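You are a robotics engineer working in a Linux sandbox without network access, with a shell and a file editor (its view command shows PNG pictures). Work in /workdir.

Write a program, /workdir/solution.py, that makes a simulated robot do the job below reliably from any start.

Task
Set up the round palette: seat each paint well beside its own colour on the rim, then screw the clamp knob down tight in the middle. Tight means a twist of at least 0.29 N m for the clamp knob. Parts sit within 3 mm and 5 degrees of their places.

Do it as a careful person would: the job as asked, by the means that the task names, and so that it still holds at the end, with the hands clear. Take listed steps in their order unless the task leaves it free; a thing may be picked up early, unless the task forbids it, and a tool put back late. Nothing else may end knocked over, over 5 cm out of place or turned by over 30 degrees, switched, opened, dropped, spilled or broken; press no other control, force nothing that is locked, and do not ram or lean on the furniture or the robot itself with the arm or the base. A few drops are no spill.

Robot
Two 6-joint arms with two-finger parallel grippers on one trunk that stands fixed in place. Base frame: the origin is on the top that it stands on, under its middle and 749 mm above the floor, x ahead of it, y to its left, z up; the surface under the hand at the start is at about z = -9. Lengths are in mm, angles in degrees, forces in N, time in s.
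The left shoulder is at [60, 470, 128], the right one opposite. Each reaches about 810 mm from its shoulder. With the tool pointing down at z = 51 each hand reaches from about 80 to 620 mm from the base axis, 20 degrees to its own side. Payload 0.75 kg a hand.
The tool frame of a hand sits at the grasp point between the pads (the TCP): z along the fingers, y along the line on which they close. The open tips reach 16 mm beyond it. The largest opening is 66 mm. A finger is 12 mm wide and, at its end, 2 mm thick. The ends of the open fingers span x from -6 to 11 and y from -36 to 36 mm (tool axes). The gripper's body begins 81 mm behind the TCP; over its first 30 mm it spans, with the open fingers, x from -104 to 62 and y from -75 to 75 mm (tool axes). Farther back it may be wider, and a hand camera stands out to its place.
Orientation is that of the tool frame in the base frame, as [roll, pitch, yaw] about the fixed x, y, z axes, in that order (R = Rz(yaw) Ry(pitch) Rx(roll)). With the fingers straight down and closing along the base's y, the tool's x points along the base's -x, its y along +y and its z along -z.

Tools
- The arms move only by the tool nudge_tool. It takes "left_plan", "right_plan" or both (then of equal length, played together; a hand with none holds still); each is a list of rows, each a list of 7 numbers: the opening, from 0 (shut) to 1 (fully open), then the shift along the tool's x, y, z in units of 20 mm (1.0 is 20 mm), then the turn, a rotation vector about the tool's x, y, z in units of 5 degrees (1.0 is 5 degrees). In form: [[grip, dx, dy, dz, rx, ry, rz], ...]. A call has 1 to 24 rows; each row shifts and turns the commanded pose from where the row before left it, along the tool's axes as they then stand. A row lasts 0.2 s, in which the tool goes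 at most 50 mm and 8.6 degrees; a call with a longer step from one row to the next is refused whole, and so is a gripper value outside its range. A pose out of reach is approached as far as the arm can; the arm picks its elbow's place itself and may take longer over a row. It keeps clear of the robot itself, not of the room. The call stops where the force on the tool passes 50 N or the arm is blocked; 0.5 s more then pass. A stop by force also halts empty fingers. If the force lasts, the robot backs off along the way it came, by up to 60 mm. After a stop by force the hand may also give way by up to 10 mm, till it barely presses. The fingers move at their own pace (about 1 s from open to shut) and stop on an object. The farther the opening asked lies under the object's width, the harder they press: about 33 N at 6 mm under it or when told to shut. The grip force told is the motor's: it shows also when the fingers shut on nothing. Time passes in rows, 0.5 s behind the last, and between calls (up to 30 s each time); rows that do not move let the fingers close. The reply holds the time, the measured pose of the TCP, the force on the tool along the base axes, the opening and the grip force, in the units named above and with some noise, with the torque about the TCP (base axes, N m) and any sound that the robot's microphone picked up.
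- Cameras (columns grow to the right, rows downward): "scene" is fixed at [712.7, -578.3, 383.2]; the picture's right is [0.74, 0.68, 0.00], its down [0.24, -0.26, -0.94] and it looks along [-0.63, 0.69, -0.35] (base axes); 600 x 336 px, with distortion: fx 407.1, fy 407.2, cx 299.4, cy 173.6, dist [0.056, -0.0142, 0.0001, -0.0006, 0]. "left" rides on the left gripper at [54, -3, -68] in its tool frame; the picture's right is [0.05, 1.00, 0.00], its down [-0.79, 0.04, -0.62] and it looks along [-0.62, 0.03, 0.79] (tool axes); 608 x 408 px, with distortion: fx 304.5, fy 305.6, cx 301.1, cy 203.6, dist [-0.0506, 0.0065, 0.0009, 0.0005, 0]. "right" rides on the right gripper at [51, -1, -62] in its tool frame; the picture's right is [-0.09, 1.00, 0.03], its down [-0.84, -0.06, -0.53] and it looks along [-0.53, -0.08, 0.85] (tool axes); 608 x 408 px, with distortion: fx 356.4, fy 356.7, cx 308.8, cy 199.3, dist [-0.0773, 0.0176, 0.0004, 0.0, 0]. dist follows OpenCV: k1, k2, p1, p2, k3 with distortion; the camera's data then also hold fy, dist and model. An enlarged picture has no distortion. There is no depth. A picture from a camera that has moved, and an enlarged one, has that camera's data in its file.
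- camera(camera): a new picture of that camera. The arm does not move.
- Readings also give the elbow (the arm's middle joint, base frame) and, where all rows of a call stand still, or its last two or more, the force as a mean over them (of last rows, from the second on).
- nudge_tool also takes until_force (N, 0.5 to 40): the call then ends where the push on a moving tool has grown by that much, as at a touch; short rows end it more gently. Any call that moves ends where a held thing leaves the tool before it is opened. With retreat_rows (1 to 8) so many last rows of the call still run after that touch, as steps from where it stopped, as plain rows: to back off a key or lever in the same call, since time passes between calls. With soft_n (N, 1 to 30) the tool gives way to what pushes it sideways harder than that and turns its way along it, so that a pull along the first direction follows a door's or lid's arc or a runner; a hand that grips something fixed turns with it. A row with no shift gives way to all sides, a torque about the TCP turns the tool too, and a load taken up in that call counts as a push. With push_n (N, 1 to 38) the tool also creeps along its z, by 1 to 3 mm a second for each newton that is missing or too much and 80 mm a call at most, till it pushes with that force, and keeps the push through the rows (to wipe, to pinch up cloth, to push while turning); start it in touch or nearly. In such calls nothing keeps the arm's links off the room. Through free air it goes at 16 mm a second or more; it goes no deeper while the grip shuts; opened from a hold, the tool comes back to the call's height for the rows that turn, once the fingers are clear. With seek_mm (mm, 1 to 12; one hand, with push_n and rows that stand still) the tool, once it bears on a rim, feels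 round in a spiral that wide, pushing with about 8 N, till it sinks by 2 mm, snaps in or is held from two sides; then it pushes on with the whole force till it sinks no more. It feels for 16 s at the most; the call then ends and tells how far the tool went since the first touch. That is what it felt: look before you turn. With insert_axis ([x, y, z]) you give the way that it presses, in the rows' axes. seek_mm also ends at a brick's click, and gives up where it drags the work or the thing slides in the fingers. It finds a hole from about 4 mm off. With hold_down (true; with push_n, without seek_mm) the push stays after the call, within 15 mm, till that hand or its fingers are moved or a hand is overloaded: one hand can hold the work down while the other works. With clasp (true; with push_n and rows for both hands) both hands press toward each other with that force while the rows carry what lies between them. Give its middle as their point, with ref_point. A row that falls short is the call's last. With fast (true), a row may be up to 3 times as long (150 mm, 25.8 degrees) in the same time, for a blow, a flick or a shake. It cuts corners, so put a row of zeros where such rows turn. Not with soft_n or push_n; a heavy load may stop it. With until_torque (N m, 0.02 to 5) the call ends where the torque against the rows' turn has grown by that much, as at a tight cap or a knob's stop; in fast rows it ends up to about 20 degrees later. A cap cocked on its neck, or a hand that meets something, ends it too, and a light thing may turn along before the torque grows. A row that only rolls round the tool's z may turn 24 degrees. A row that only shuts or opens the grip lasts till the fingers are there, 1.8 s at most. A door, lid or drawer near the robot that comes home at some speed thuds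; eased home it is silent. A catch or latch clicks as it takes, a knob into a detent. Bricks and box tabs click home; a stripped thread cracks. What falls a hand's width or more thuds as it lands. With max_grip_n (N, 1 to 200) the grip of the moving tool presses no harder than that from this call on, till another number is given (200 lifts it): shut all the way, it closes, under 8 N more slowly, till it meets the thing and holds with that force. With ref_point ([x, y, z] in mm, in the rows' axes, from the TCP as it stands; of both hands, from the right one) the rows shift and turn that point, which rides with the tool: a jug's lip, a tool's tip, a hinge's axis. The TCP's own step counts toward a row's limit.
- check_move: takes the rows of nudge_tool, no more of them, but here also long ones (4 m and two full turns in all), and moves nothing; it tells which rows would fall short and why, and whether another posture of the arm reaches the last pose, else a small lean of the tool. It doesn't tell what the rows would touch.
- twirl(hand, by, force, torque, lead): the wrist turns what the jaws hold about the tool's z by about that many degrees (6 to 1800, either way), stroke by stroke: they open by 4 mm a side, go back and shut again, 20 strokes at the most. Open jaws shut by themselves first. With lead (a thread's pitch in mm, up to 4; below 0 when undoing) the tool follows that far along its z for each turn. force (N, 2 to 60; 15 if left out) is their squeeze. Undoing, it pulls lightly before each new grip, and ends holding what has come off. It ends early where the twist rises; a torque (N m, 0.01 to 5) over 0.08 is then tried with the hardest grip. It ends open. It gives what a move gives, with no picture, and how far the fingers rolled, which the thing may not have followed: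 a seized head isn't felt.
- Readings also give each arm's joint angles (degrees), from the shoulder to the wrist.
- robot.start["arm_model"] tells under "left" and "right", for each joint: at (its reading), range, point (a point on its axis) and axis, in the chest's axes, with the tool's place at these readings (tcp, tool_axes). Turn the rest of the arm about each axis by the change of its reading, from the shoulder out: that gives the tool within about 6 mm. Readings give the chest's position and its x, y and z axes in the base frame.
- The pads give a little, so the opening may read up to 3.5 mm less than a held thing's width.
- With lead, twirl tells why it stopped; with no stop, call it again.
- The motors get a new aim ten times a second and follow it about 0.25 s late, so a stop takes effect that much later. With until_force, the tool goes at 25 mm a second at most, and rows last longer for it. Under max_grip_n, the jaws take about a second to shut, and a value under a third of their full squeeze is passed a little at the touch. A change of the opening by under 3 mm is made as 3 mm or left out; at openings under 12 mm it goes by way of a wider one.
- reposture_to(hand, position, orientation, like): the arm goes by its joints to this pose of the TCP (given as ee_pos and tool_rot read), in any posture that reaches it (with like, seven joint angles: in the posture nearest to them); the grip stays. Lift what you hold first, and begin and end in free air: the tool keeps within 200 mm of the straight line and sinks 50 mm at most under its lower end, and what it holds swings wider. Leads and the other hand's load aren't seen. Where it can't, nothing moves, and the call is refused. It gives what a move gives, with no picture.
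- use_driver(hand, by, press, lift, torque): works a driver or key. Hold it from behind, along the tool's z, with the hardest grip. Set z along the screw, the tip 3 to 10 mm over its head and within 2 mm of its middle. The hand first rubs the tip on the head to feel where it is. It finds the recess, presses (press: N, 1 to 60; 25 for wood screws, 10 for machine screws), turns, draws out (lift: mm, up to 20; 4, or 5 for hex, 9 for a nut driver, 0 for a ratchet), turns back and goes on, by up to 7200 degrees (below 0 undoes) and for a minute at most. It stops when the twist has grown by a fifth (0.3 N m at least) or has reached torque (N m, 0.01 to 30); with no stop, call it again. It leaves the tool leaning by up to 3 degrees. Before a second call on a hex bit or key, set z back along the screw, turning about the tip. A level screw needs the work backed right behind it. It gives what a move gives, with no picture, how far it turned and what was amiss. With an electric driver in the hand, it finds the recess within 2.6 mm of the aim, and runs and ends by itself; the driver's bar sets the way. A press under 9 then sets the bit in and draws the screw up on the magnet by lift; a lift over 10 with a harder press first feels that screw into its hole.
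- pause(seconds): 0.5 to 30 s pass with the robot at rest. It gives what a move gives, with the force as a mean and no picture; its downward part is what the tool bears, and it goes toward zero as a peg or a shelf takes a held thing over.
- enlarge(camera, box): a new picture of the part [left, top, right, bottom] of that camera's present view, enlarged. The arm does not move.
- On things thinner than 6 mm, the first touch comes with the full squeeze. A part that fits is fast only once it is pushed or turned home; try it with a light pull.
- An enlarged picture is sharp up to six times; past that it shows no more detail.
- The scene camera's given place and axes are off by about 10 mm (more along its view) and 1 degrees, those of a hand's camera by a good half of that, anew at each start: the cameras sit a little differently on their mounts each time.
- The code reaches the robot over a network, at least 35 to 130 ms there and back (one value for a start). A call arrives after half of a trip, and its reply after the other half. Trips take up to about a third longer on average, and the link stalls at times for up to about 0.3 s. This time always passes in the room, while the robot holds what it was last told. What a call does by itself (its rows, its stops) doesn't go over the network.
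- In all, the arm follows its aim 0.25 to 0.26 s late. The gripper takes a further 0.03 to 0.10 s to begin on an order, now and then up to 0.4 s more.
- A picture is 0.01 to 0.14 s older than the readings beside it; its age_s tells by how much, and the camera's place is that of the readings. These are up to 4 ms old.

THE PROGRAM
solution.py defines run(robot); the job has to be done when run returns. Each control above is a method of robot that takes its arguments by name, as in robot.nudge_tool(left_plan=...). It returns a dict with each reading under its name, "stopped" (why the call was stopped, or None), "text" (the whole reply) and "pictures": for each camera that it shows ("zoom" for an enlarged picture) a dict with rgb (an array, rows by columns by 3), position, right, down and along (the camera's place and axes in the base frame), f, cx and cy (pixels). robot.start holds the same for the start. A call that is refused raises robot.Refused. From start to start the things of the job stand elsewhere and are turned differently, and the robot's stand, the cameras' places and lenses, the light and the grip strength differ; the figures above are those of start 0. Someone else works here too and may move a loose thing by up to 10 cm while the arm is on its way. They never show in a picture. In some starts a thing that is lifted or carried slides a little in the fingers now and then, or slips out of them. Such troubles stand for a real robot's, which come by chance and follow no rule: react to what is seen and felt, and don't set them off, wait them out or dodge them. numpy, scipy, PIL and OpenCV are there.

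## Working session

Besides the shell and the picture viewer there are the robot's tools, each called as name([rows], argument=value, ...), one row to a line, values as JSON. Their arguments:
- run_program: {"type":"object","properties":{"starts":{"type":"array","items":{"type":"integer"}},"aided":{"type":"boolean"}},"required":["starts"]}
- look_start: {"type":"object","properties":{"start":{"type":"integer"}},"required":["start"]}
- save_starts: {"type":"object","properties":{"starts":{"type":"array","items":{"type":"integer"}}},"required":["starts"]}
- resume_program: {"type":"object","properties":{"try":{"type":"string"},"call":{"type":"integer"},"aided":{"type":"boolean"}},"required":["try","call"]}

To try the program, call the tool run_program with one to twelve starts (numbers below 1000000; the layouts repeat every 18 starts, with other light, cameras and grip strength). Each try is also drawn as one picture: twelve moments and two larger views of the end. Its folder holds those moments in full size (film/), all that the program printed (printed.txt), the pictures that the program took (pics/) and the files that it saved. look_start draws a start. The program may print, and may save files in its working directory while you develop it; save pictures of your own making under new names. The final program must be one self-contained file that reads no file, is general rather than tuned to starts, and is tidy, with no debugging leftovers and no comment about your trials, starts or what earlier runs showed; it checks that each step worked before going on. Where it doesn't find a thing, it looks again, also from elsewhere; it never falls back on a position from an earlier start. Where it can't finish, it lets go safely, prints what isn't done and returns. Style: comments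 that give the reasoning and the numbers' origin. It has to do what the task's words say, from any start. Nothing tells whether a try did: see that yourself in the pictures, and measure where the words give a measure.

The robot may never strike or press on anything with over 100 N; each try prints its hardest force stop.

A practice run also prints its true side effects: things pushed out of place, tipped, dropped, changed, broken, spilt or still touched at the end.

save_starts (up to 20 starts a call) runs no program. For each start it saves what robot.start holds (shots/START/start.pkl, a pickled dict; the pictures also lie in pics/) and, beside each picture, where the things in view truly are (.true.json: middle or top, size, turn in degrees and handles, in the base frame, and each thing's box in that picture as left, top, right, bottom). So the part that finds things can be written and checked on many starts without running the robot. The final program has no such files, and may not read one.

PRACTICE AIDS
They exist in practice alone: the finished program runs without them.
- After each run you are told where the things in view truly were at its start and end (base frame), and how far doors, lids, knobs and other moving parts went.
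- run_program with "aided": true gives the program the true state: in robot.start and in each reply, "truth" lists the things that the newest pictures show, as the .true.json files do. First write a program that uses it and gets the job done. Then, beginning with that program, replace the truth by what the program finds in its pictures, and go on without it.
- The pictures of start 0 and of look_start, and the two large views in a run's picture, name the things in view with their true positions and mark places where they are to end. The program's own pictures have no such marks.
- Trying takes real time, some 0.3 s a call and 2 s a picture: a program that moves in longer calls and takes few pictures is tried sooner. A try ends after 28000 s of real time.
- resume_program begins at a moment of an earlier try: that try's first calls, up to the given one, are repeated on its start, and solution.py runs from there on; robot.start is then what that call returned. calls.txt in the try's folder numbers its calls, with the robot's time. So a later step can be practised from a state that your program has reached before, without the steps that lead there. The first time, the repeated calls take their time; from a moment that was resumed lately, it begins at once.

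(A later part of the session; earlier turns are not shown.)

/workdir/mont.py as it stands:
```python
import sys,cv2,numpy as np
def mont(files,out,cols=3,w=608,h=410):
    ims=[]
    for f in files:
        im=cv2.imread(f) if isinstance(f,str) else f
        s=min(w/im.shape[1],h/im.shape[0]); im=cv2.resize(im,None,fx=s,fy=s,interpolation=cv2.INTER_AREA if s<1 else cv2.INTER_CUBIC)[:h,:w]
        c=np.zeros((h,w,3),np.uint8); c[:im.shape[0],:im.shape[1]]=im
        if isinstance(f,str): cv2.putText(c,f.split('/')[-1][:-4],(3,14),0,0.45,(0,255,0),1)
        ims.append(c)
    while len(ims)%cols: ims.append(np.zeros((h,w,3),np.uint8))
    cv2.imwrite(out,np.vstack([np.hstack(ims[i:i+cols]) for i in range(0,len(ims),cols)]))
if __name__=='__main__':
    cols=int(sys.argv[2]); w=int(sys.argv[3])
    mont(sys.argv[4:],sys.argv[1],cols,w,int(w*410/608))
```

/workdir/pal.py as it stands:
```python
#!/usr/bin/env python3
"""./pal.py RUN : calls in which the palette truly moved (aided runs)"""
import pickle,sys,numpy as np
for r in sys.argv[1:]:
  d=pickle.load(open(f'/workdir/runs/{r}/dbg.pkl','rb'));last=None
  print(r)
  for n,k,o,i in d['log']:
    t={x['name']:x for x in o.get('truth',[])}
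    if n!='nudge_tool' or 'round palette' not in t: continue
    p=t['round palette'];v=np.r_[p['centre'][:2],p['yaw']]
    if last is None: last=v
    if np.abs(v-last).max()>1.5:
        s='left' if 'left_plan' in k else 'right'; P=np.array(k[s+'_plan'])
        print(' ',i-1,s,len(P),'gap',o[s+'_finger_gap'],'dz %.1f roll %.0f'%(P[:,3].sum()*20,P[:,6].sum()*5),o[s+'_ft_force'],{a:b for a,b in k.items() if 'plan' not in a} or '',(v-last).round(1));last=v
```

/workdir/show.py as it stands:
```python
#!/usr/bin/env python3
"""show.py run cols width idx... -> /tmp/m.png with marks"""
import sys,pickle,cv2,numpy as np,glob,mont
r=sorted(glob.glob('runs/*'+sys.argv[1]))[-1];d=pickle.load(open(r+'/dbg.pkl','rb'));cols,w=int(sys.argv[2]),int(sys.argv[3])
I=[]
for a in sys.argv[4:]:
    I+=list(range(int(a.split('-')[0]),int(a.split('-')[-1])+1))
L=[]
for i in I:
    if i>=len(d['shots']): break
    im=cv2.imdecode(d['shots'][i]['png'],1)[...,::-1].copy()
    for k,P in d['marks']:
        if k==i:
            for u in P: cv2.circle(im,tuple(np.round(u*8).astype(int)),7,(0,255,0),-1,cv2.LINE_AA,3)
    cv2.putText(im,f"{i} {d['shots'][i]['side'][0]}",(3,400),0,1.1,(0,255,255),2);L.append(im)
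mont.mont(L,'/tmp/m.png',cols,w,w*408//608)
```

run_program(starts=[6,0,1,2,4,7], aided=true)

```text
start 6: the program ran to its end; ended at 792 s after 634 calls; force stops 0; side effects: none; picture: runs/046_start6/film.png
truly, at the start (base frame, mm): round palette middle [241.0, 9.0, 18.0], turned -74.0 degrees; scarlet paint well middle [353.0, -172.0, 11.0], turned -100.0 degrees; gamboge paint well middle [207.0, -183.0, 11.0], turned 147.0 degrees; lemon yellow paint well middle [307.0, 232.0, 11.0], turned -142.0 degrees; phthalo blue paint well middle [155.0, 197.0, 11.0], turned -58.0 degrees; ultramarine paint well middle [224.0, 301.0, 11.0], turned 95.0 degrees; permanent rose paint well middle [329.0, -263.0, 11.0], turned 124.0 degrees; clamp knob middle [251.0, -361.0, 6.0], turned -71.0 degrees; well tray middle [223.0, 246.0, 1.0], turned -80.0 degrees; knob tray middle [274.0, -210.0, 1.0], turned -81.0 degrees
truly, at the end (base frame, mm): round palette middle [235.0, 5.0, 18.0], turned -83.0 degrees; scarlet paint well middle [273.0, -12.0, 21.0], turned -113.0 degrees; gamboge paint well middle [240.0, -37.0, 21.0], turned -173.0 degrees; lemon yellow paint well middle [200.0, -20.0, 21.0], turned 127.0 degrees; phthalo blue paint well middle [195.0, 21.0, 21.0], turned 67.0 degrees; ultramarine paint well middle [230.0, 46.0, 21.0], turned 7.0 degrees; permanent rose paint well middle [269.0, 31.0, 21.0], turned -53.0 degrees; clamp knob middle [235.0, 5.0, 42.0], turned -163.0 degrees; well tray middle [223.0, 246.0, 1.0], turned -80.0 degrees; knob tray middle [274.0, -210.0, 1.0], turned -81.0 degrees
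Done: six wells are seated and the knob is tight.

start 0: the program crashed; ended at 622 s after 487 calls; force stops 0; side effects: wheel base is still touched; wheel knob is still touched; picture: runs/046_start0/film.png
truly, at the start (base frame, mm): round palette middle [266.0, 30.0, 15.0], turned -66.0 degrees; scarlet paint well middle [229.0, -157.0, 8.0], turned -90.0 degrees; gamboge paint well middle [318.0, -206.0, 8.0], turned 156.0 degrees; lemon yellow paint well middle [501.0, -93.0, 2.0], turned -92.0 degrees; phthalo blue paint well middle [206.0, 241.0, 8.0], turned 118.0 degrees; ultramarine paint well middle [260.0, 355.0, 8.0], turned 80.0 degrees; permanent rose paint well middle [353.0, 254.0, 8.0], turned 9.0 degrees; clamp knob middle [224.0, -239.0, 9.0], turned 128.0 degrees; knob tray middle [307.0, -181.0, -2.0], turned -78.0 degrees; well tray middle [266.0, 299.0, -2.0], turned -77.0 degrees
truly, at the end (base frame, mm): round palette middle [263.0, 26.0, 15.0], turned -65.0 degrees; scarlet paint well middle [307.0, 22.0, 18.0], turned -96.0 degrees; gamboge paint well middle [281.0, -12.0, 18.0], turned -156.0 degrees; lemon yellow paint well middle [238.0, -9.0, 18.0], turned 144.0 degrees; phthalo blue paint well middle [220.0, 30.0, 18.0], turned 85.0 degrees; ultramarine paint well middle [245.0, 66.0, 18.0], turned 24.0 degrees; permanent rose paint well middle [289.0, 62.0, 18.0], turned -36.0 degrees; clamp knob middle [263.0, 26.0, 41.0], turned -54.0 degrees; knob tray middle [307.0, -181.0, -2.0], turned -78.0 degrees; well tray middle [266.0, 299.0, -2.0], turned -77.0 degrees
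           ~~~~~~~~~~~~^^
Refused: row 1 steps farther than a row can; nothing moved

During handling of the above exception, another exception occurred:

Traceback (most recent call last):
  File "solution.py", line 1302, in attempt
    step(*arguments)
    ~~~~^^^^^^^^^^^^
  File "solution.py", line 1735, in work
    self.attempt(self.clamp)
    ~~~~~~~~~~~~^^^^^^^^^^^^
  File "solution.py", line 1308, in attempt
    self.let_go()
    ~~~~~~~~~~~^^
  File "solution.py", line 1323, in let_go
    hand.relax()
    ~~~~~~~~~~^^
  File "solution.py", line 351, in relax
    self.follow([self.tool])
    ~~~~~~~~~~~^^^^^^^^^^^^^
  File "solution.py", line 278, in follow
    stopped = self.play(**self.plan(before + self.slack, aims))
  File "solution.py", line 248, in play
    reply = self.robot.nudge_tool(**arguments)
  File "solution.py", line 1786, in f
    o=getattr(s.r,n)(**k)
Refused: row 1 steps farther than a row can; nothing moved

During handling of the above exception, another exception occurred:

Traceback (most recent call last):
  File "solution.py", line 1791, in run
    try: _run(Spy(robot))
         ~~~~^^^^^^^^^^^^
  File "solution.py", line 1766, in run
    job.attempt(job.work)
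    ~~~~~~~~~~~^^^^^^^^^^
  File "solution.py", line 1308, in attempt
    self.let_go()
    ~~~~~~~~~~~^^
  File "solution.py", line 1323, in let_go
    hand.relax()
    ~~~~~~~~~~^^
  File "solution.py", line 351, in relax
    self.follow([self.tool])
    ~~~~~~~~~~~^^^^^^^^^^^^^
  File "solution.py", line 278, in follow
    stopped = self.play(**self.plan(before + self.slack, aims))
  File "solution.py", line 248, in play
    reply = self.robot.nudge_tool(**arguments)
  File "solution.py", line 1786, in f
    o=getattr(s.r,n)(**k)
Refused: row 1 steps farther than a row can; nothing moved

start 1: the program ran to its end; ended at 6515 s after 5874 calls; force stops 0; side effects: wheel knob was turned back after it was tightened; picture: runs/046_start1/film.png
truly, at the start (base frame, mm): round palette middle [240.0, 13.0, 22.0], turned -31.0 degrees; scarlet paint well middle [334.0, 159.0, 14.0], turned 102.0 degrees; gamboge paint well middle [327.0, 300.0, 14.0], turned -47.0 degrees; lemon yellow paint well middle [269.0, -235.0, 14.0], turned -109.0 degrees; phthalo blue paint well middle [158.0, -174.0, 14.0], turned 19.0 degrees; ultramarine paint well middle [227.0, 241.0, 14.0], turned -14.0 degrees; permanent rose paint well middle [162.0, -278.0, 14.0], turned -50.0 degrees; clamp knob middle [163.0, -362.0, 9.0], turned 11.0 degrees; well tray middle [295.0, 245.0, 3.0], turned -114.0 degrees; knob tray middle [199.0, -214.0, 3.0], turned -103.0 degrees
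truly, at the end (base frame, mm): round palette middle [231.0, 19.0, 22.0], turned -31.0 degrees; scarlet paint well middle [271.0, 40.0, 25.0], turned -61.0 degrees; gamboge paint well middle [270.0, -6.0, 25.0], turned -122.0 degrees; lemon yellow paint well middle [230.0, -28.0, 25.0], turned 179.0 degrees; phthalo blue paint well middle [191.0, -4.0, 25.0], turned 119.0 degrees; ultramarine paint well middle [192.0, 41.0, 25.0], turned 59.0 degrees; permanent rose paint well middle [232.0, 64.0, 25.0], turned -1.0 degrees; clamp knob middle [231.0, 19.0, 54.0], turned -131.0 degrees; well tray middle [295.0, 245.0, 3.0], turned -114.0 degrees; knob tray middle [199.0, -214.0, 3.0], turned -103.0 degrees
Setback: row 2 steps farther than a row can; nothing moved
Setback: the twist on the knob does not rise far enough
Setback: the twist on the knob does not rise far enough
Setback: the twist on the knob does not rise far enough
Setback: the twist on the knob does not rise far enough
Setback: the twist on the knob does not rise far enough
Setback: the twist on the knob does not rise far enough
Setback: the twist on the knob does not rise far enough
Setback: the twist on the knob does not rise far enough
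Setback: the twist on the knob does not rise far enough
Setback: the twist on the knob does not rise far enough
Not done: the clamp knob is not tight

start 2: the program crashed; ended at 622 s after 476 calls; force stops 0; side effects: wheel base is still touched; wheel knob is still touched; wheel knob was turned back after it was tightened; picture: runs/046_start2/film.png
truly, at the start (base frame, mm): round palette middle [274.0, 63.0, 14.0], turned -84.0 degrees; scarlet paint well middle [257.0, 247.0, 7.0], turned 158.0 degrees; gamboge paint well middle [204.0, -105.0, 7.0], turned -102.0 degrees; lemon yellow paint well middle [335.0, 350.0, 7.0], turned 23.0 degrees; phthalo blue paint well middle [457.0, 136.0, 1.0], turned 38.0 degrees; ultramarine paint well middle [286.0, -231.0, 7.0], turned -3.0 degrees; permanent rose paint well middle [323.0, -121.0, 7.0], turned -120.0 degrees; clamp knob middle [87.0, -287.0, 2.0], turned 21.0 degrees; knob tray middle [264.0, -175.0, -2.0], turned -95.0 degrees; well tray middle [321.0, 303.0, -2.0], turned -100.0 degrees
truly, at the end (base frame, mm): round palette middle [277.0, 63.0, 14.0], turned -87.0 degrees; scarlet paint well middle [314.0, 44.0, 16.0], turned -117.0 degrees; gamboge paint well middle [279.0, 23.0, 16.0], turned -177.0 degrees; lemon yellow paint well middle [243.0, 40.0, 16.0], turned 124.0 degrees; phthalo blue paint well middle [241.0, 82.0, 16.0], turned 64.0 degrees; ultramarine paint well middle [274.0, 105.0, 16.0], turned 3.0 degrees; permanent rose paint well middle [311.0, 86.0, 16.0], turned -57.0 degrees; clamp knob middle [277.0, 63.0, 38.0], turned 176.0 degrees; knob tray middle [264.0, -175.0, -2.0], turned -95.0 degrees; well tray middle [321.0, 303.0, -2.0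], turned -100.0 degrees; stretching board middle [262.0, -187.0, -353.0], turned -7.0 degrees
           ~~~~~~~~~~~~^^
Refused: row 1 steps farther than a row can; nothing moved

During handling of the above exception, another exception occurred:

Traceback (most recent call last):
  File "solution.py", line 1302, in attempt
    step(*arguments)
    ~~~~^^^^^^^^^^^^
  File "solution.py", line 1735, in work
    self.attempt(self.clamp)
    ~~~~~~~~~~~~^^^^^^^^^^^^
  File "solution.py", line 1308, in attempt
    self.let_go()
    ~~~~~~~~~~~^^
  File "solution.py", line 1323, in let_go
    hand.relax()
    ~~~~~~~~~~^^
  File "solution.py", line 351, in relax
    self.follow([self.tool])
    ~~~~~~~~~~~^^^^^^^^^^^^^
  File "solution.py", line 278, in follow
    stopped = self.play(**self.plan(before + self.slack, aims))
  File "solution.py", line 248, in play
    reply = self.robot.nudge_tool(**arguments)
  File "solution.py", line 1786, in f
    o=getattr(s.r,n)(**k)
Refused: row 1 steps farther than a row can; nothing moved

During handling of the above exception, another exception occurred:

Traceback (most recent call last):
  File "solution.py", line 1791, in run
    try: _run(Spy(robot))
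         ~~~~^^^^^^^^^^^^
  File "solution.py", line 1766, in run
    job.attempt(job.work)
    ~~~~~~~~~~~^^^^^^^^^^
  File "solution.py", line 1308, in attempt
    self.let_go()
    ~~~~~~~~~~~^^
  File "solution.py", line 1323, in let_go
    hand.relax()
    ~~~~~~~~~~^^
  File "solution.py", line 351, in relax
    self.follow([self.tool])
    ~~~~~~~~~~~^^^^^^^^^^^^^
  File "solution.py", line 278, in follow
    stopped = self.play(**self.plan(before + self.slack, aims))
  File "solution.py", line 248, in play
    reply = self.robot.nudge_tool(**arguments)
  File "solution.py", line 1786, in f
    o=getattr(s.r,n)(**k)
Refused: row 1 steps farther than a row can; nothing moved

start 4: the program ran to its end; ended at 681 s after 542 calls; force stops 0; side effects: none; picture: runs/046_start4/film.png
truly, at the start (base frame, mm): round palette middle [232.0, -61.0, 19.0], turned -106.0 degrees; scarlet paint well middle [191.0, -231.0, 13.0], turned -156.0 degrees; gamboge paint well middle [226.0, 135.0, 13.0], turned 101.0 degrees; lemon yellow paint well middle [317.0, -240.0, 13.0], turned -7.0 degrees; phthalo blue paint well middle [278.0, 225.0, 13.0], turned 153.0 degrees; ultramarine paint well middle [257.0, -315.0, 13.0], turned -5.0 degrees; permanent rose paint well middle [304.0, 132.0, 13.0], turned -43.0 degrees; clamp knob middle [181.0, -329.0, 14.0], turned 144.0 degrees; well tray middle [286.0, 178.0, 3.0], turned -89.0 degrees; knob tray middle [258.0, -275.0, 3.0], turned -87.0 degrees
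truly, at the end (base frame, mm): round palette middle [250.0, -61.0, 19.0], turned -93.0 degrees; scarlet paint well middle [284.0, -84.0, 22.0], turned -124.0 degrees; gamboge paint well middle [247.0, -102.0, 22.0], turned 177.0 degrees; lemon yellow paint well middle [212.0, -79.0, 22.0], turned 117.0 degrees; phthalo blue paint well middle [215.0, -37.0, 22.0], turned 57.0 degrees; ultramarine paint well middle [253.0, -19.0, 22.0], turned -3.0 degrees; permanent rose paint well middle [287.0, -42.0, 22.0], turned -63.0 degrees; clamp knob middle [250.0, -61.0, 43.0], turned 138.0 degrees; knob tray middle [258.0, -275.0, 3.0], turned -87.0 degrees; well tray middle [286.0, 178.0, 3.0], turned -89.0 degrees
Done: six wells are seated and the knob is tight.

start 7: the program ran to its end; ended at 6469 s after 6042 calls; force stops 0; side effects: wheel knob was turned back after it was tightened; picture: runs/046_start7/film.png
truly, at the start (base frame, mm): round palette middle [174.0, 38.0, 18.0], turned -74.0 degrees; scarlet paint well middle [153.0, -180.0, 11.0], turned 136.0 degrees; gamboge paint well middle [116.0, 207.0, 11.0], turned 32.0 degrees; lemon yellow paint well middle [407.0, -157.0, 5.0], turned 169.0 degrees; phthalo blue paint well middle [426.0, 80.0, 5.0], turned 123.0 degrees; ultramarine paint well middle [208.0, 332.0, 11.0], turned 113.0 degrees; permanent rose paint well middle [222.0, -222.0, 11.0], turned 152.0 degrees; clamp knob middle [132.0, -246.0, 11.0], turned -89.0 degrees; knob tray middle [213.0, -196.0, 0.0], turned -87.0 degrees; well tray middle [176.0, 270.0, 0.0], turned -86.0 degrees
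truly, at the end (base frame, mm): round palette middle [175.0, 45.0, 18.0], turned -78.0 degrees; scarlet paint well middle [219.0, 31.0, 22.0], turned -108.0 degrees; gamboge paint well middle [184.0, 1.0, 22.0], turned -168.0 degrees; lemon yellow paint well middle [141.0, 14.0, 22.0], turned 132.0 degrees; phthalo blue paint well middle [131.0, 60.0, 22.0], turned 72.0 degrees; ultramarine paint well middle [166.0, 90.0, 22.0], turned 12.0 degrees; permanent rose paint well middle [209.0, 76.0, 22.0], turned -48.0 degrees; clamp knob middle [175.0, 45.0, 50.0], turned -96.0 degrees; well tray middle [176.0, 270.0, 0.0], turned -86.0 degrees; knob tray middle [213.0, -196.0, 0.0], turned -87.0 degrees
Setback: the twist on the knob does not rise far enough
Setback: the twist on the knob does not rise far enough
Setback: the twist on the knob does not rise far enough
Setback: the twist on the knob does not rise far enough
Setback: the twist on the knob does not rise far enough
Setback: the twist on the knob does not rise far enough
Setback: the twist on the knob does not rise far enough
Setback: the twist on the knob does not rise far enough
Setback: the twist on the knob does not rise far enough
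Setback: the twist on the knob does not rise far enough
Setback: the twist on the knob does not rise far enough
Not done: the clamp knob is not tight
```

```bash
cd /workdir; cat knob.sh; ./knob.sh 046_start0 | cut -c1-200 | tail -32
```

```text
#!/bin/bash
for r in "$@"; do echo "=== $r"; awk '/== the clamp/{p=1} p' runs/$r/notes.txt | grep -vE "  palette \[|held|spot|regrip|  at |  knob \[|OFF|stroke" | cut -c1-${W:-190}; done
=== 046_start0
[75] == the clamp knob right 0.26 [ 1.0  1.7 26.1] lean 0.00 pocket None spare 307.02 46.78
[83]   K [-0.1 -0.5 -2.3] 0.08 [-4.3 -5.0  0.5]
[85]   K pull 3.00 2.97 1.29 [ -5.5 -13.6 -13.9]
[86]   hold right 292.69 [-2.3 -1.9 21.6] [ 0.3 -1.3 -0.7  0.0 -0.1 -0.1]
[86]   rolls -160.00 -57.90
[107]   TWIST 0.15 0.67 27.80 [-0.7 -6.6 24.0] False 
     2   5   8  16  24  32  40  48  56  64  72  80  88  96 
     1 359 357 351 351 350 350 350 350 350 350 350 350 349 
   -65 -65 -65 -65 -65 -65 -65 -65 -65 -65 -65 -65 -65 -65 
   -30 -30 -28 -33 -29 -34 -39 -31 -25 -25 -25 -30 -25 -29 
    23  24  25  24  24  24  24  23  24  24  24  23  23  24
[107] TROUBLE row 1 steps farther than a row can; nothing moved
[107] TROUBLE row 1 steps farther than a row can; nothing moved
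```

```bash
cd /workdir && grep -E "regrip|stroke|hold |rolls|TWIST|TROUBLE|K " runs/046_start7/notes.txt | cut -c1-130 | head -70
```

```text
[81]   K [ 0.2 -0.7 -2.7] 0.22 [-0.1  0.9  2.0]
[81]   stroke 151.17 30.30 0.09 [ -2.7  -8.9 -11.0] [-0.5 -0.1 -3.8] [120.0, -73.0]
[83]   K pull 2.96 2.94 0.23 [  0.1  -3.4 -11.0]
[84]   hold right 301.52 [ 0.9 -1.1 20.9] [ 0.5  0.1 -0.7 -0.1 -0.2 -0.2]
[84]   rolls 44.05 160.00
[85]   regrip left 29.70 [ 0.6 -0.8  4.6] 2.42
[85]   stroke -155.95 29.70 0.15 [ -1.5   4.6 -11.2] [ 0.8 -0.6 19.9] [232.0, -73.0]
[86]   regrip left 30.00 [ 0.0 -2.7  2.6] 3.05
[86]   stroke -156.87 30.00 0.10 [-1.8  2.4 -7.9] [ 1.6  1.3 22.4] [344.0, -73.0]
[87]   regrip left 30.30 [ 0.4 -2.3  4.7] 3.41
[87]   stroke -156.76 30.30 0.09 [ -1.9   3.4 -12.0] [ 1.6  2.0 19.1] [97.0, -73.0]
[88]   regrip left 30.00 [ 1.6 -1.6  3.2] 3.74
[88]   stroke -156.27 30.00 0.14 [-0.7  1.0 -6.6] [ 1.6  2.4 21.5] [209.0, -73.0]
[89]   regrip left 29.40 [-0.1 -0.8  3.2] 4.29
[89]   stroke -156.63 29.40 0.06 [ -1.8   3.8 -11.7] [ 0.8  1.6 20.1] [320.0, -74.0]
[90]   regrip left 30.00 [-1.1  0.1  3.0] 4.73
[90]   stroke -155.96 30.00 0.14 [ -0.9   4.2 -13.7] [ 1.9  1.9 18.8] [72.0, -74.0]
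[91]   regrip left 30.30 [-2.2  4.1  0.7] 4.95
[91]   stroke -156.96 30.30 0.14 [-0.4 -0.5 -5.1] [ 1.2 -0.4 22.7] [185.0, -74.0]
[92]   regrip left 30.00 [ 0.5 -0.2  5.6] 5.42
[92]   stroke -156.56 29.70 0.12 [-0.9  0.5 -7.2] [ 1.0  0.4 21.6] [298.0, -74.0]
[93]   regrip left 29.70 [-0.3 -0.2  2.0] 5.95
[93]   stroke -156.46 29.70 0.14 [-0.2 -0.2 -9.2] [ 0.1  2.5 21.6] [50.0, -74.0]
[94]   regrip left 30.00 [0.7 0.0 3.5] 6.25
[94]   stroke -155.68 30.00 0.19 [ -1.9   2.5 -11.4] [ 1.1  1.0 21.6] [162.0, -74.0]
[95]   regrip left 30.30 [-0.8 -2.0  3.2] 6.67
[95]   stroke -156.60 30.30 0.13 [ 0.8  0.5 -8.5] [ 1.1  1.6 22.1] [275.0, -74.0]
[96]   regrip left 30.00 [0.8 1.4 3.4] 7.12
[96]   stroke -156.22 29.70 0.09 [-1.2  0.3 -5.5] [ 0.8  0.9 22.1] [27.0, -74.0]
[97]   regrip left 29.70 [ 0.3 -2.1  3.9] 7.45
[97]   stroke -156.24 29.70 0.10 [ 1.4 -1.4 -3.5] [ 0.6  0.9 21.4] [139.0, -74.0]
[98]   regrip left 30.30 [0.2 0.7 2.9] 7.87
[98]   stroke -156.19 30.30 0.12 [  0.3   0.3 -12.0] [ 1.2  1.3 22.0] [252.0, -74.0]
[99]   regrip left 30.30 [-1.1 -0.2  3.6] 8.29
[99]   stroke -156.12 30.30 0.13 [ 0.1  1.1 -8.1] [ 0.8  1.0 20.9] [2.0, -74.0]
[100]   regrip left 29.70 [-0.6  1.5  3.1] 8.75
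[100]   stroke -156.70 29.70 0.12 [-1.9  1.8 -9.0] [ 0.9  2.5 18.9] [115.0, -74.0]
[101]   regrip left 29.70 [ 0.7 -1.0  3.2] 9.14
[101]   stroke -156.36 29.70 0.13 [-0.7 -1.5 -7.3] [ 0.6  1.3 21.5] [227.0, -74.0]
[102]   regrip left 30.30 [-0.9 -0.6  3.6] 9.59
[102]   stroke -134.48 30.30 0.11 [-0.4 -1.7 -7.5] [ 0.2  2.0 19.1] [317.0, -74.0]
[103]   regrip left 30.30 [-1.3  3.0  1.5] 9.96
[104]   regrip left 30.30 [0.4 1.6 5.0] 10.00
[104]   TWIST 0.12 0.67 30.30 [ 0.8  3.2 27.0] False 
[105]   regrip left 29.70 [-0.1  1.6  2.7] 9.50
[105]   TWIST 0.12 0.67 29.70 [ 2.3  0.5 27.5] False 
[106]   regrip left 30.00 [ 1.3 -1.5  6.2] 9.19
[106]   TWIST 0.12 0.67 30.00 [ 1.9 -4.2 28.7] False 
[107]   regrip left 30.30 [-1.3  8.0  0.6] 8.69
[107]   TWIST 0.12 0.67 30.30 [ 0.9  3.7 30.2] False 
[108]   regrip left 30.00 [-0.4  0.2  2.6] 8.27
[108]   TWIST 0.12 0.67 30.00 [ 1.5 -2.7 31.7] False 
[109]   regrip left 29.70 [-2.7  9.0 -0.2] 8.02
[109]   TWIST 0.12 0.67 29.70 [ 1.2  3.6 29.7] False 
[110]   regrip left 30.30 [-1.4  0.7  5.0] 7.62
[110]   TWIST 0.12 0.67 30.30 [ 0.5 -1.8 30.9] False 
[111]   regrip left 30.30 [ 0.1 -0.5  5.3] 7.03
[111]   TWIST 0.12 0.67 30.30 [ 1.0 -0.7 31.7] False 
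[112]   regrip left 29.70 [-1.8  4.1  0.8] 6.57
[112]   TWIST 0.12 0.67 29.70 [ 2.1 -4.1 31.8] False 
[113]   regrip left 30.00 [-0.2  0.8  3.8] 6.52
[113]   TWIST 0.12 0.67 30.00 [ 0.8  3.4 30.2] False 
[114]   regrip left 30.30 [-0.2 -3.5  3.6] 5.88
[114]   TWIST 0.12 0.67 30.30 [-0.5  0.9 29.3] False 
[115]   regrip left 30.00 [ 1.1 -1.5  4.2] 5.47
[115]   TWIST 0.12 0.67 30.00 [ 3.2 -2.1 33.1] False 
[115] TROUBLE the twist on the knob does not rise far enough
[117]   hold right 301.64 [ 0.3  0.0 22.6] [ 0.0  0.2 -1.1 -0.1  0.2 -0.0]
[117]   rolls 44.05 160.00
[118]   regrip left 29.70 [ 1.4 -1.2  4.1] 4.78
```

```bash
cd /workdir && grep -n -B8 -A3 "row 2" runs/046_start1/notes.txt | cut -c1-170; ./pal.py 046_start4 046_start6 046_start0 046_start2| cut -c1-150; W=150 ./knob.sh 046_start4 046_start6 | grep -v "^ " 
```

```text
178-[81]   palette [-0.2 -0.2  0.0  0.3  0.0  0.0] 0.89 0.47
179-[81]   OFF 0 [-0.1  0.5  1.0  0.1 -0.0 -0.4] [ 6.2 14.8 -0.3]
180-[82]   held [-0.0 -0.0 -0.0 -0.0  0.0 -0.0] 1.00 0.66 29.30 [-0.5 -1.6  0.8]
181-[82]   palette [ 0.2 -0.1  0.1  0.2  0.1  0.0] 0.91 0.47
182-[82]   OFF 0 [ 0.3 -0.4 -0.4  0.1  0.0  0.3] [-0.5 -1.6  0.8]
183-[83]   held [ 0.0 -0.0 -0.0 -0.0  0.0 -0.0] 1.00 0.66 29.30 [-1.4 -3.7  0.7]
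184-[83]   palette [-0.4 -0.1 -0.4  0.2  0.1  0.0] 0.84 0.46
185-[83]   K [-0.0  0.4 -0.9] 0.12 [-1.4 -3.7  0.7]
186:[83] TROUBLE row 2 steps farther than a row can; nothing moved
187-[83]   away [3.0, -31.0] [3.0, -31.0]
188-[84]   palette [ 0.4 -0.1  0.5  0.1  0.1  0.1] 0.81 0.84
189-[84]   palette [-0.0  0.0  0.0  0.1  0.1 -0.0] 0.82 0.84
046_start4
  61 right 6 gap 2.4 dz 5.8 roll -17 [-5.0, -4.8, 0.1]  [ 7. -3.  6.]
  62 right 10 gap 2.4 dz -3.6 roll -6 [0.7, 8.9, -1.0]  [ 9. -5.  8.]
  83 right 22 gap 26.6 dz -15.5 roll 151 [1.4, 1.7, -8.9]  [0. 2. 0.]
  84 right 3 gap 26.6 dz -3.2 roll -1 [-0.3, -0.9, -11.6]  [-1. -2.  1.]
  105 right 1 gap 26.4 dz -0.0 roll 2 [-0.1, -5.5, 25.7]  [-1.  2. -2.]
  105 right 1 gap 49.8 dz 0.0 roll 0 [-1.6, -7.4, 4.7]  [4. 6. 0.]
046_start6
  24 right 5 gap 1.7 dz 19.8 roll 0 [-6.9, -13.4, -0.5]  [-1. -2.  0.]
  80 right 22 gap 26.3 dz -18.2 roll 151 [0.1, -0.8, -8.8]  [ 0. -1. -2.]
  81 right 2 gap 26.3 dz -6.5 roll -0 [-4.6, -9.8, -14.7]  [-2. -4.  0.]
  90 right 15 gap 27.2 dz -15.4 roll 97 [1.3, -0.8, -6.3]  [1. 2. 0.]
  110 right 1 gap 26.8 dz 0.0 roll 2 [1.2, -1.6, 21.0]  [-1.  0. -2.]
  110 right 1 gap 26.8 dz 0.0 roll 2 [1.9, 4.1, 23.2]  [-2.  1. -2.]
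  110 left 8 gap 0.0 dz -122.2 roll 1 [-0.6, -1.2, -4.9]  [-1.  0. -3.]
046_start0
  84 right 3 gap 27.8 dz -6.2 roll 0 [-5.5, -13.6, -13.9]  [-2. -4.  1.]
046_start2
  86 right 17 gap 26.2 dz -4.8 roll 103 [-4.8, -12.8, -4.5]  [ 1.  0. -2.]
  101 left 17 gap 41.5 dz 2.1 roll -105 [2.7, -4.6, -1.9]  [2. 1. 0.]
=== 046_start4
[75] == the clamp knob right 0.24 [ 1.0  1.7 25.8] lean 0.00 pocket None spare 385.32 135.99
[83]   K [-0.1  0.2 -0.9] 0.34 [-1.9 -1.8  7.2]
[85]   K pull 4.10 4.08 -0.10 [ -0.3  -0.9 -11.6]
[86]   hold left 65.19 [ 2.8 -1.4 22.7] [-0.3  0.4 -1.3  0.0  0.2  0.0]
[86]   rolls 58.69 160.00
[102]   TWIST 0.14 0.67 26.00 [-2.3 -3.5 23.9] False 
[103]   TWIST 0.14 0.67 26.40 [-1.9 -5.0 30.1] False 
[104]   TWIST 0.14 0.67 26.40 [-4.3 -7.0 36.0] False 
[105]   TWIST 0.14 0.63 26.40 [-0.1 -5.5 25.7] True 
[105]   END [129.0, -93.0]
[105]   away [129.0, -93.0] [129.0, -93.0]
[105]   away [129.0, -93.0] [129.0, -93.0]
=== 046_start6
[73] == the clamp knob right 0.14 [ 1.7  1.0 25.9] lean 0.00 pocket None spare 368.99 79.97
[80]   K [-0.2 -0.8 -0.4] 0.23 [-2.4 -5.7  2.1]
[82]   K pull 1.27 1.40 1.03 [ -4.6  -9.8 -14.7]
[83]   hold left 65.39 [-2.0  1.4 21.7] [ 0.1 -0.3 -0.6  0.2  0.3 -0.3]
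[83]   rolls -160.00 -56.06
[107]   TWIST 0.12 0.67 27.30 [ 2.5  1.9 24.0] False 
[108]   TWIST 0.12 0.67 26.90 [ 3.4  5.5 26.2] False 
[109]   TWIST 0.12 0.65 27.00 [-0.6 -1.4 23.9] False 
[110]   TWIST 0.12 0.53 27.30 [ 0.0 -2.1 18.4] True 
[110]   END [80.0, -83.0]
[110]   away [80.0, -83.0] [80.0, -83.0]
[110]   away [80.0, -83.0] [80.0, -83.0]
```

```bash
cd /workdir && grep -E "^\[(5[4-9]|6[0-5])\]" runs/046_start4/notes.txt | cut -c1-150; grep -A5 "^\[110\]   TWIST" runs/046_start6/notes.txt | cut -c1-190;  grep -A5 "^\[105\]   TWIST" runs/046_start4/notes.txt | cut -c1-190; ./show.py 046_start4 3 500 57 58 59 60 61 62
```

```text
[54]   palette [ 0.9  1.4 -0.2  0.2 -0.0 -0.1] 0.79 0.94
[54]   SITS the ultramarine well [-0.2 -0.4 -0.8  0.4 -0.5  0.1] 0.99 0.86 0.47 -0.51 -121.94
[54]   SITS the phthalo blue well [ 0.0  0.3 -0.7 -1.5 -1.2 -0.2] 1.00 0.70 0.37 0.32 -151.18
[54]   SITS the permanent rose well [ 0.8  0.0  0.3  0.2  0.1 -0.1] 0.97 1.00 0.81 0.39 -18.05
[54]   SITS the gamboge well [ 1.2 -0.1 -0.9  0.2 -0.3  0.2] 0.99 1.00 1.25 -0.72 40.71
[54] == the lemon yellow well right 1.60 [21.9 -3.3  9.7] lean 0.00 pocket 3 spare 220.36 176.56
[55]   spot the lemon yellow well [-1.8  0.2  0.1 -0.6  0.5 -0.1] 1.00 1.00 2
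[56]   spot the lemon yellow well [-0.1 -0.4 -0.1 -0.7  0.7  0.1] 0.99 0.79 2
[56]   at [-0.4 -0.2 -0.1 -0.2  0.1 -0.6] [0.3 0.8 2.4]
[57]   held [ 0.4 -0.6  0.5 -0.0  0.1  1.4] 1.00 0.46 2.40 [-0.4 -0.1 -3.7]
[58]   held [ 0.3  0.1  0.2 -0.0  0.1  0.1] 0.96 0.48 2.40 [0.2 0.4 1.0]
[58]   palette [ 0.8  0.0 -0.8  0.2  0.1 -0.0] 0.79 0.27
[59]   held [-0.1 -0.0 -0.1  0.0 -0.0  0.2] 0.95 0.48 2.40 [-0.9  0.8  2.2]
[59]   palette [ 0.1  0.1 -0.7 -0.1  0.1  0.0] 0.87 0.19
[59]   OFF 0 [-0.1  0.1  0.4 -0.2  0.3 -0.1] [-0.9  0.8  2.2]
[60]   held [-0.0  0.0 -0.0  0.0  0.0 -0.0] 0.97 0.48 2.40 [-1.0  0.1  3.6]
[60]   palette [ 0.7 -1.1  2.4 -0.6 -0.0 -0.6] 0.64 0.23
[60]   palette anew [ 0.6 -0.6  1.6  0.1  0.4  5.3] 0.76 0.13
[60]   OFF 0 [ 0.8 -5.1 -1.2 -0.8  0.1 -5.3] [-1.0  0.1  3.6]
[61]   held [ 0.0 -0.0  0.0  0.0  0.0 -0.1] 0.92 0.48 2.40 [ 1.1  9.7 -1.3]
[61]   palette [ 0.0 -2.0  1.3  0.7  0.0 -6.8] 0.61 0.16
[61]   palette anew [-0.5  0.6 -0.5 -0.4  0.1 17.0] 0.84 0.13
[61]   OFF 1 [  0.8 -10.7   3.0  -3.7  -0.3 -16.1] [ 1.1  9.7 -1.3]
[62]   held [0.0 0.0 0.0 0.0 0.0 0.1] 0.96 0.48 2.40 [-5.0 -4.8  0.1]
[62]   palette [  2.7  -6.2   0.4  -0.3  -0.2 -11.6] 0.62 0.20
[62]   palette anew [ 2.8 -6.7  0.8 -0.0  0.0  6.0] 0.81 0.14
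[62]   OFF 0 [  3.3 -16.6   0.2  -1.4  -0.5  -5.4] [-5.0 -4.8  0.1]
[63]   held [-0.1 -0.0 -0.1  0.0 -0.0  0.0] 0.99 0.46 2.40 [ 0.7  8.9 -1.0]
[63]   palette [ 3.6 -8.6 -0.6 -0.1 -0.2 -9.9] 0.69 0.19
[63]   OFF 1 [ 5.2 -2.9 -0.2  1.0 -0.5 10.3] [ 0.7  8.9 -1.0]
[64]   held [ 0.0  0.0  0.2 -0.0  0.0 -0.2] 0.99 0.47 2.40 [2.5 6.2 4.2]
[64]   palette [ 0.0 -1.3 -0.4  0.2  0.2 -3.7] 0.87 0.23
[64]   OFF 0 [-2.5 -0.3  8.0 -0.5  0.8  3.8] [2.5 6.2 4.2]
[65]   held [-0.3 -0.2  0.5  0.1 -0.0  0.3] 0.93 0.46 2.40 [ 1.8 -0.4  9.5]
[65]   palette [ 0.9 -3.4  3.8 -0.2  0.2 -3.4] 0.58 0.18
[65]   palette anew [ 0.3 -0.0  2.2  0.1  0.2 -1.1] 0.93 0.14
[65]   OFF 1 [ 0.5 -1.7  1.0 -0.6  0.2  1.6] [ 1.8 -0.4  9.5]
[65]   DOWN 2.45 0.27
[110]   TWIST 0.12 0.53 27.30 [ 0.0 -2.1 18.4] True 
     2   5   8  10  12  15  18  20  22  25  28  30  32  35  38  40  42  45  48  50  52  55  58  60  62  65  68  70  72  75  78  80  82  85  88  90  92 
    26  29  31  34  36  38  41  43  46  48  49  51  53  54  56  58  59  61  62  63  64  65  66  67  69  70  71  72  74  75  77  78  80  80  81  82  83 
   -76 -76 -76 -76 -76 -76 -76 -76 -76 -76 -77 -77 -77 -77 -77 -77 -77 -77 -77 -77 -77 -77 -77 -77 -77 -78 -78 -79 -79 -80 -80 -80 -80 -81 -81 -81 -81 
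     5   6  10  14  16  13  23  30  35  29  47  31  30  36  44  21  17  30  27  21  18  28  31  35  47  33  38  48  50  46  49  42  34  62  60  58  37 
    26  24  25  25  25  25  25  25  24  24  25  25  26  26  25  24  24  24  24  23  23  22  23  22  23  21  22  22  23  23  21  22  22  21  24  24  18
[105]   TWIST 0.14 0.63 26.40 [-0.1 -5.5 25.7] True 
     2   5   8  16  24  26  28  31  34  36  38 
   112 114 117 125 129 129 129 129 129 129 129 
   -91 -91 -91 -91 -91 -91 -91 -91 -91 -92 -93 
    -9  -9  -3   3  39  35  33  54  58  75  77 
    26  26  31  29  28  28  28  28  28  29  26
```

View /tmp/m.png

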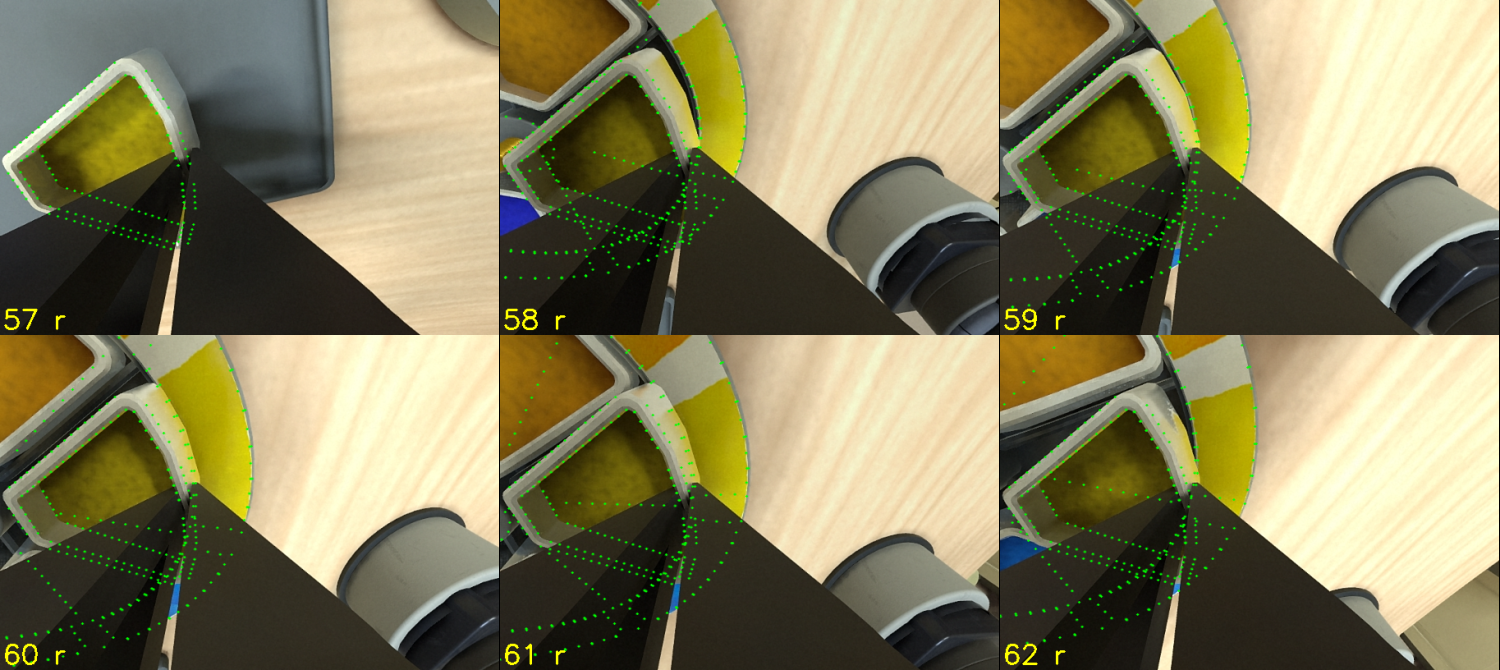

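```bash
cd /workdir && sed -n '/^class View/,$p' src/c_view.py; cat dat.py | tail -30
```

```text
class View:
    """A hand camera's picture, with the camera's pose and a mask of what is not hidden."""

    def __init__(self, picture, frame):
        self.frame = frame
        self.index = picture.get("index", -1)  #D
        self.focal = np.array([picture["f"], picture.get("fy", picture["f"])])
        self.middle = np.array([picture["cx"], picture["cy"]])
        self.distortion = picture.get("dist", np.zeros(5))
        self.rgb = cv2.GaussianBlur(picture["rgb"].astype(np.float32), (0, 0), 0.7)
        most, least = self.rgb.max(2), self.rgb.min(2)
        # Dividing by the surroundings makes a contrast the same in light and shade; the offsets
        # keep the grain in dark parts from counting.
        light, pale = (cv2.GaussianBlur(layer, (0, 0), 14) for layer in (most, least))
        self.layers = np.dstack([most / (light + 20), least / (pale + 40), (most - least) / (light + 20),
                                 (most - least) / (most + 12)])
        self.clear = np.ones(most.shape, np.uint8)

    def project(self, points):
        p = apply(inverse(self.frame), points)
        xy = p[..., :2] / np.maximum(p[..., 2:], 1.0)
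        x, y = xy[..., 0], xy[..., 1]
        k1, k2, p1, p2, k3 = self.distortion
        r2 = np.minimum(x * x + y * y, 2.5)     # the lens model holds within the picture only
        radial = 1 + r2 * (k1 + r2 * (k2 + r2 * k3))
        bent = np.stack([x * radial + 2 * p1 * x * y + p2 * (r2 + 2 * x * x),
                         y * radial + 2 * p2 * x * y + p1 * (r2 + 2 * y * y)], -1)
        return np.clip(bent * self.focal + self.middle, -5000, 5000)

    def sample(self, image, points):
        """The image's values where an array of points (rows x columns x 3) shows; 0 outside."""
        return cv2.remap(image, self.project(points).astype(np.float32), None, cv2.INTER_LINEAR)

    def without(self, *bodies, margin=3):
        """A copy of this view in which whatever lies behind these convex bodies counts as hidden."""
        other = copy.copy(self)
        other.clear = self.clear.copy()
        for corners in bodies:
            hull = cv2.convexHull(np.round(self.project(corners)).astype(np.int32))
            cv2.fillConvexPoly(other.clear, hull, 0)
            cv2.polylines(other.clear, [hull], True, 0, 2 * margin)
        return other

    def relative_to(self, frame):
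        other = copy.copy(self)
        other.frame = inverse(frame) @ self.frame
        return other

    def shows(self, points):
        return self.sample(self.clear, points[None])[0] > 0

    def eye(self, frame):
        return apply(inverse(frame), self.frame[:3, 3])

    def pixel_size(self, point):
        return length(np.asarray(point) - self.frame[:3, 3]) / self.focal[0]

    def contrast(self, edges, frame, offsets, blur):
        """Each edge's contrast at these offsets across it, and whether that spot can be seen."""
        half = edges.width[:, None] / 2
        rows = np.arange(len(half))

        def spots(more):
            return apply(frame, edges.points[:, None] + edges.across[:, None] * (offsets + more)[..., None])

        def value(more):
            return self.sample(self.layers, spots(more))[rows, :, edges.layer]

        inner = np.where(half > 0, np.maximum(half - blur, 0), -blur)
        fall, rise = value(inner) - value(half + blur), value(-inner) - value(-half - blur)
        strip = np.sqrt(np.maximum(fall, 0) * np.maximum(rise, 0))
        clear = self.clear.astype(np.float32)
        seen = np.minimum(self.sample(clear, spots(half + blur)), self.sample(clear, spots(-half - blur))) > 0.99
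        return np.where(half > 0, strip, fall) * seen, seen

    def match(self, edges, frame, reach):
        """Seek each edge within reach (mm). Gives those found, their pixels, and how many showed."""
        pixel = self.pixel_size(apply(frame, edges.points.mean(0)))
        reach = max(reach, 2.5 * pixel)
        steps = int(min(reach / (0.5 * pixel), 24))
        offsets = np.linspace(-reach, reach, 2 * steps + 1)
        contrast, seen = self.contrast(edges, frame, offsets, max(1.2 * pixel, reach / steps))
        inside = contrast[:, 1:-1]
        peaks = (inside >= contrast[:, :-2]) & (inside > contrast[:, 2:]) & seen[:, :-2] & seen[:, 2:]
        best = 1 + np.argmax(peaks * inside * (1 - 0.6 * (offsets[1:-1] / reach) ** 2), axis=1)
        rows = np.arange(len(best))
        before, top, after = (contrast[rows, best + k] for k in (-1, 0, 1))
        found = peaks[rows, best - 1] & (top > 0.045) & seen[:, steps]      # grain stays under 0.045
        exact = offsets[best] + reach / steps * (after - before) / np.maximum(4 * top - 2 * before - 2 * after, 1e-6)
        pixels = self.project(apply(frame, edges.points + edges.across * exact[:, None]))
        return edges[found], pixels[found], int(seen[:, steps].sum())

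    def misses(self, edges, frame, pixels):
        """How many pixels the edges lie beside where they were found."""
        at = self.project(apply(frame, edges.points))
        along = self.project(apply(frame, edges.points + edges.along)) - at
        off = pixels - at
        return (along[:, 0] * off[:, 1] - along[:, 1] * off[:, 0]) / (length(along) + 1e-9)

    def fit(self, edges, guess, spread, reaches=(6, 4, 2.5, 1.5, 1.2), begin=None):
        """The pose near the guess at which the edges lie on the picture's.

        `spread` is how far off the guess may be: shifts and turns along its own x, y and z.
        """
        if not len(edges.points):
            return Fit(guess, 0.0, 0.0)
        spread = np.asarray(spread, float)
        change = np.zeros(6) if begin is None else parts_of(inverse(guess) @ begin) / spread

        def placed(v):
            return guess @ pose((v * spread)[:3], (v * spread)[3:])

        for reach in reaches:
            found, pixels, shown = self.match(edges, placed(change), reach)
            if len(pixels) < 8:
                return Fit(guess, 0.0, shown / len(edges.points))
            pixel = self.pixel_size(apply(placed(change), found.points.mean(0)))
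            for tolerance in np.maximum(np.array([0.5, 0.25, 0.2]) * reach / pixel, 0.7):
                miss = self.misses(found, placed(change), pixels)
                slope = np.stack([self.misses(found, placed(change + 0.01 * e), pixels) - miss
                                  for e in np.eye(6)], 1) / 0.01
                weighted = slope.T / (1 + (miss / tolerance) ** 2)
                change -= np.linalg.solve(weighted @ slope + np.eye(6), weighted @ miss + change)
        close = np.abs(self.misses(found, placed(change), pixels)) < max(1.0, 0.6 / pixel)
        return Fit(placed(change), close.sum() / max(shown, 1), shown / len(edges.points))

    def search(self, edges, around, half, yaws, count=1, step=1.5):
        """The best few level poses of a flat shape within half (mm) of a point, by trying all."""
        rim = int(length(edges.points[:, :2]).max() / step) + 2
        inner = int(half / step)
        grid = plan_grid(around, inner + rim, step)
        plan = cv2.GaussianBlur(self.sample(self.layers, grid)[..., edges.layer[0]], (0, 0), 0.6)
        clear = cv2.erode(self.sample(self.clear, grid), np.ones((7, 7), np.uint8))
        size = 2 * inner + 1

        @functools.cache
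        def strength(direction):
            down, right = polar(2.0, direction)[:2]
            fall, rise = (plan - cv2.warpAffine(plan, np.array([[1, 0, k * right], [0, 1, k * down]]), None)
                          for k in (-1, 1))
            # The cap makes a whole faint outline count for more than a few strong edges.
            edge = np.clip(np.minimum(fall, rise) if edges.width[0] else fall - rise, 0, 0.2) / 0.2
            return cv2.GaussianBlur(cv2.dilate(edge * clear, np.ones((3, 3), np.uint8)), (0, 0), 0.8)

        scores = np.zeros((len(yaws), size, size), np.float32)
        for score, yaw in zip(scores, yaws):
            corners = np.round(apply(turn(z=yaw), edges.points)[:, :2] / step).astype(int) + rim
            directions = np.degrees(np.arctan2(edges.across[:, 1], edges.across[:, 0])) + yaw
            for (i, j), direction in zip(corners, np.round(directions / 20) % 18 * 20):
                score += strength(direction)[i:i + size, j:j + size]
        best, found = scores.max(0) / len(edges.points), []
        while len(found) < count and best.max() > 0.25:
            i, j = np.unravel_index(best.argmax(), best.shape)
            found.append(pose(grid[i + rim, j + rim], (0, 0, yaws[scores[:, i, j].argmax()])))
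            cv2.circle(best, (int(j), int(i)), int(6 / step), 0, -1)
        return found


def plan_grid(around, half, step):
    """A level grid of points, half steps to each side; rows run along x, columns along y."""
    ticks = np.arange(-half, half + 1) * step
    return np.stack(np.meshgrid(ticks, ticks, [0.0], indexing="ij"), -1)[:, :, 0] + around


# support: the part of the edges in sight that were found; shown: the part that was in sight
Fit = collections.namedtuple("Fit", "frame support shown")
    return d
def lab(x,i=''):
    im=x['pic']['rgb'][...,::-1].copy();cv2.putText(im,f"{i} {x['side'][0]} {x['tag'][:14]}",(3,24),0,0.9,(0,255,0),2);return im
RUNS=['runs/006_start0']+sorted(glob.glob('runs/008_*'))
from lib import *
import mont
def cam(p):
    T=np.eye(4);T[:3,:3]=Rotation.from_matrix(np.array([p['right'],p['down'],p['along']]).T).as_matrix();T[:3,3]=p['position'];return T
def draw(v,pts,im=None,col=(0,255,0),z=1):
    if im is None: im=cv2.resize(v.rgb[...,::-1].astype(np.uint8),None,fx=z,fy=z,interpolation=cv2.INTER_CUBIC)
    for u in v.project(pts).reshape(-1,2): cv2.circle(im,tuple(np.round(((u+.5)*z-.5)*8).astype(int)),10,col,-1,cv2.LINE_AA,3)
    return im
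def pic(path):
    import json
    p=json.load(open(path+'.json'));p['rgb']=cv2.imread(path+'.png')[...,::-1];return p
def calib(D):
    M={}
    for h in SIDES:
        x=[x for x in D if x['side']==h and x['tag']=='fingers'][2]
        v=View(x['pic'],inverse(x['tool'])@cam(x['pic']))
        f=v.fit(finger_edges(x['gap']),np.eye(4),[6,6,6,.3,.3,.3],(20,14,8,4,2,1));M[h]=inverse(f.frame)@v.frame
    return M
def view(x,M,tool=None):
    tool=x['tool'] if tool is None else tool
    return View(x['pic'],tool@M[x['side']]).without(*[apply(tool,b) for b in finger_bodies(x['gap'])])
def dbg(r):
    r=sorted(glob.glob('runs/*'+r))[-1];d=pickle.load(open(r+'/dbg.pkl','rb'))
    for s in d['shots']: s['pic']['rgb']=cv2.imdecode(s['png'],1)
    d['txt']=open(r+'/printed.txt').read()+''.join(open(f).read() for f in glob.glob(r+'/notes.txt'));return d
def sview(s): return View(s['pic'],s['tool']@s['mount']).without(*[apply(s['tool'],b) for b in finger_bodies(s['gap'])])
```

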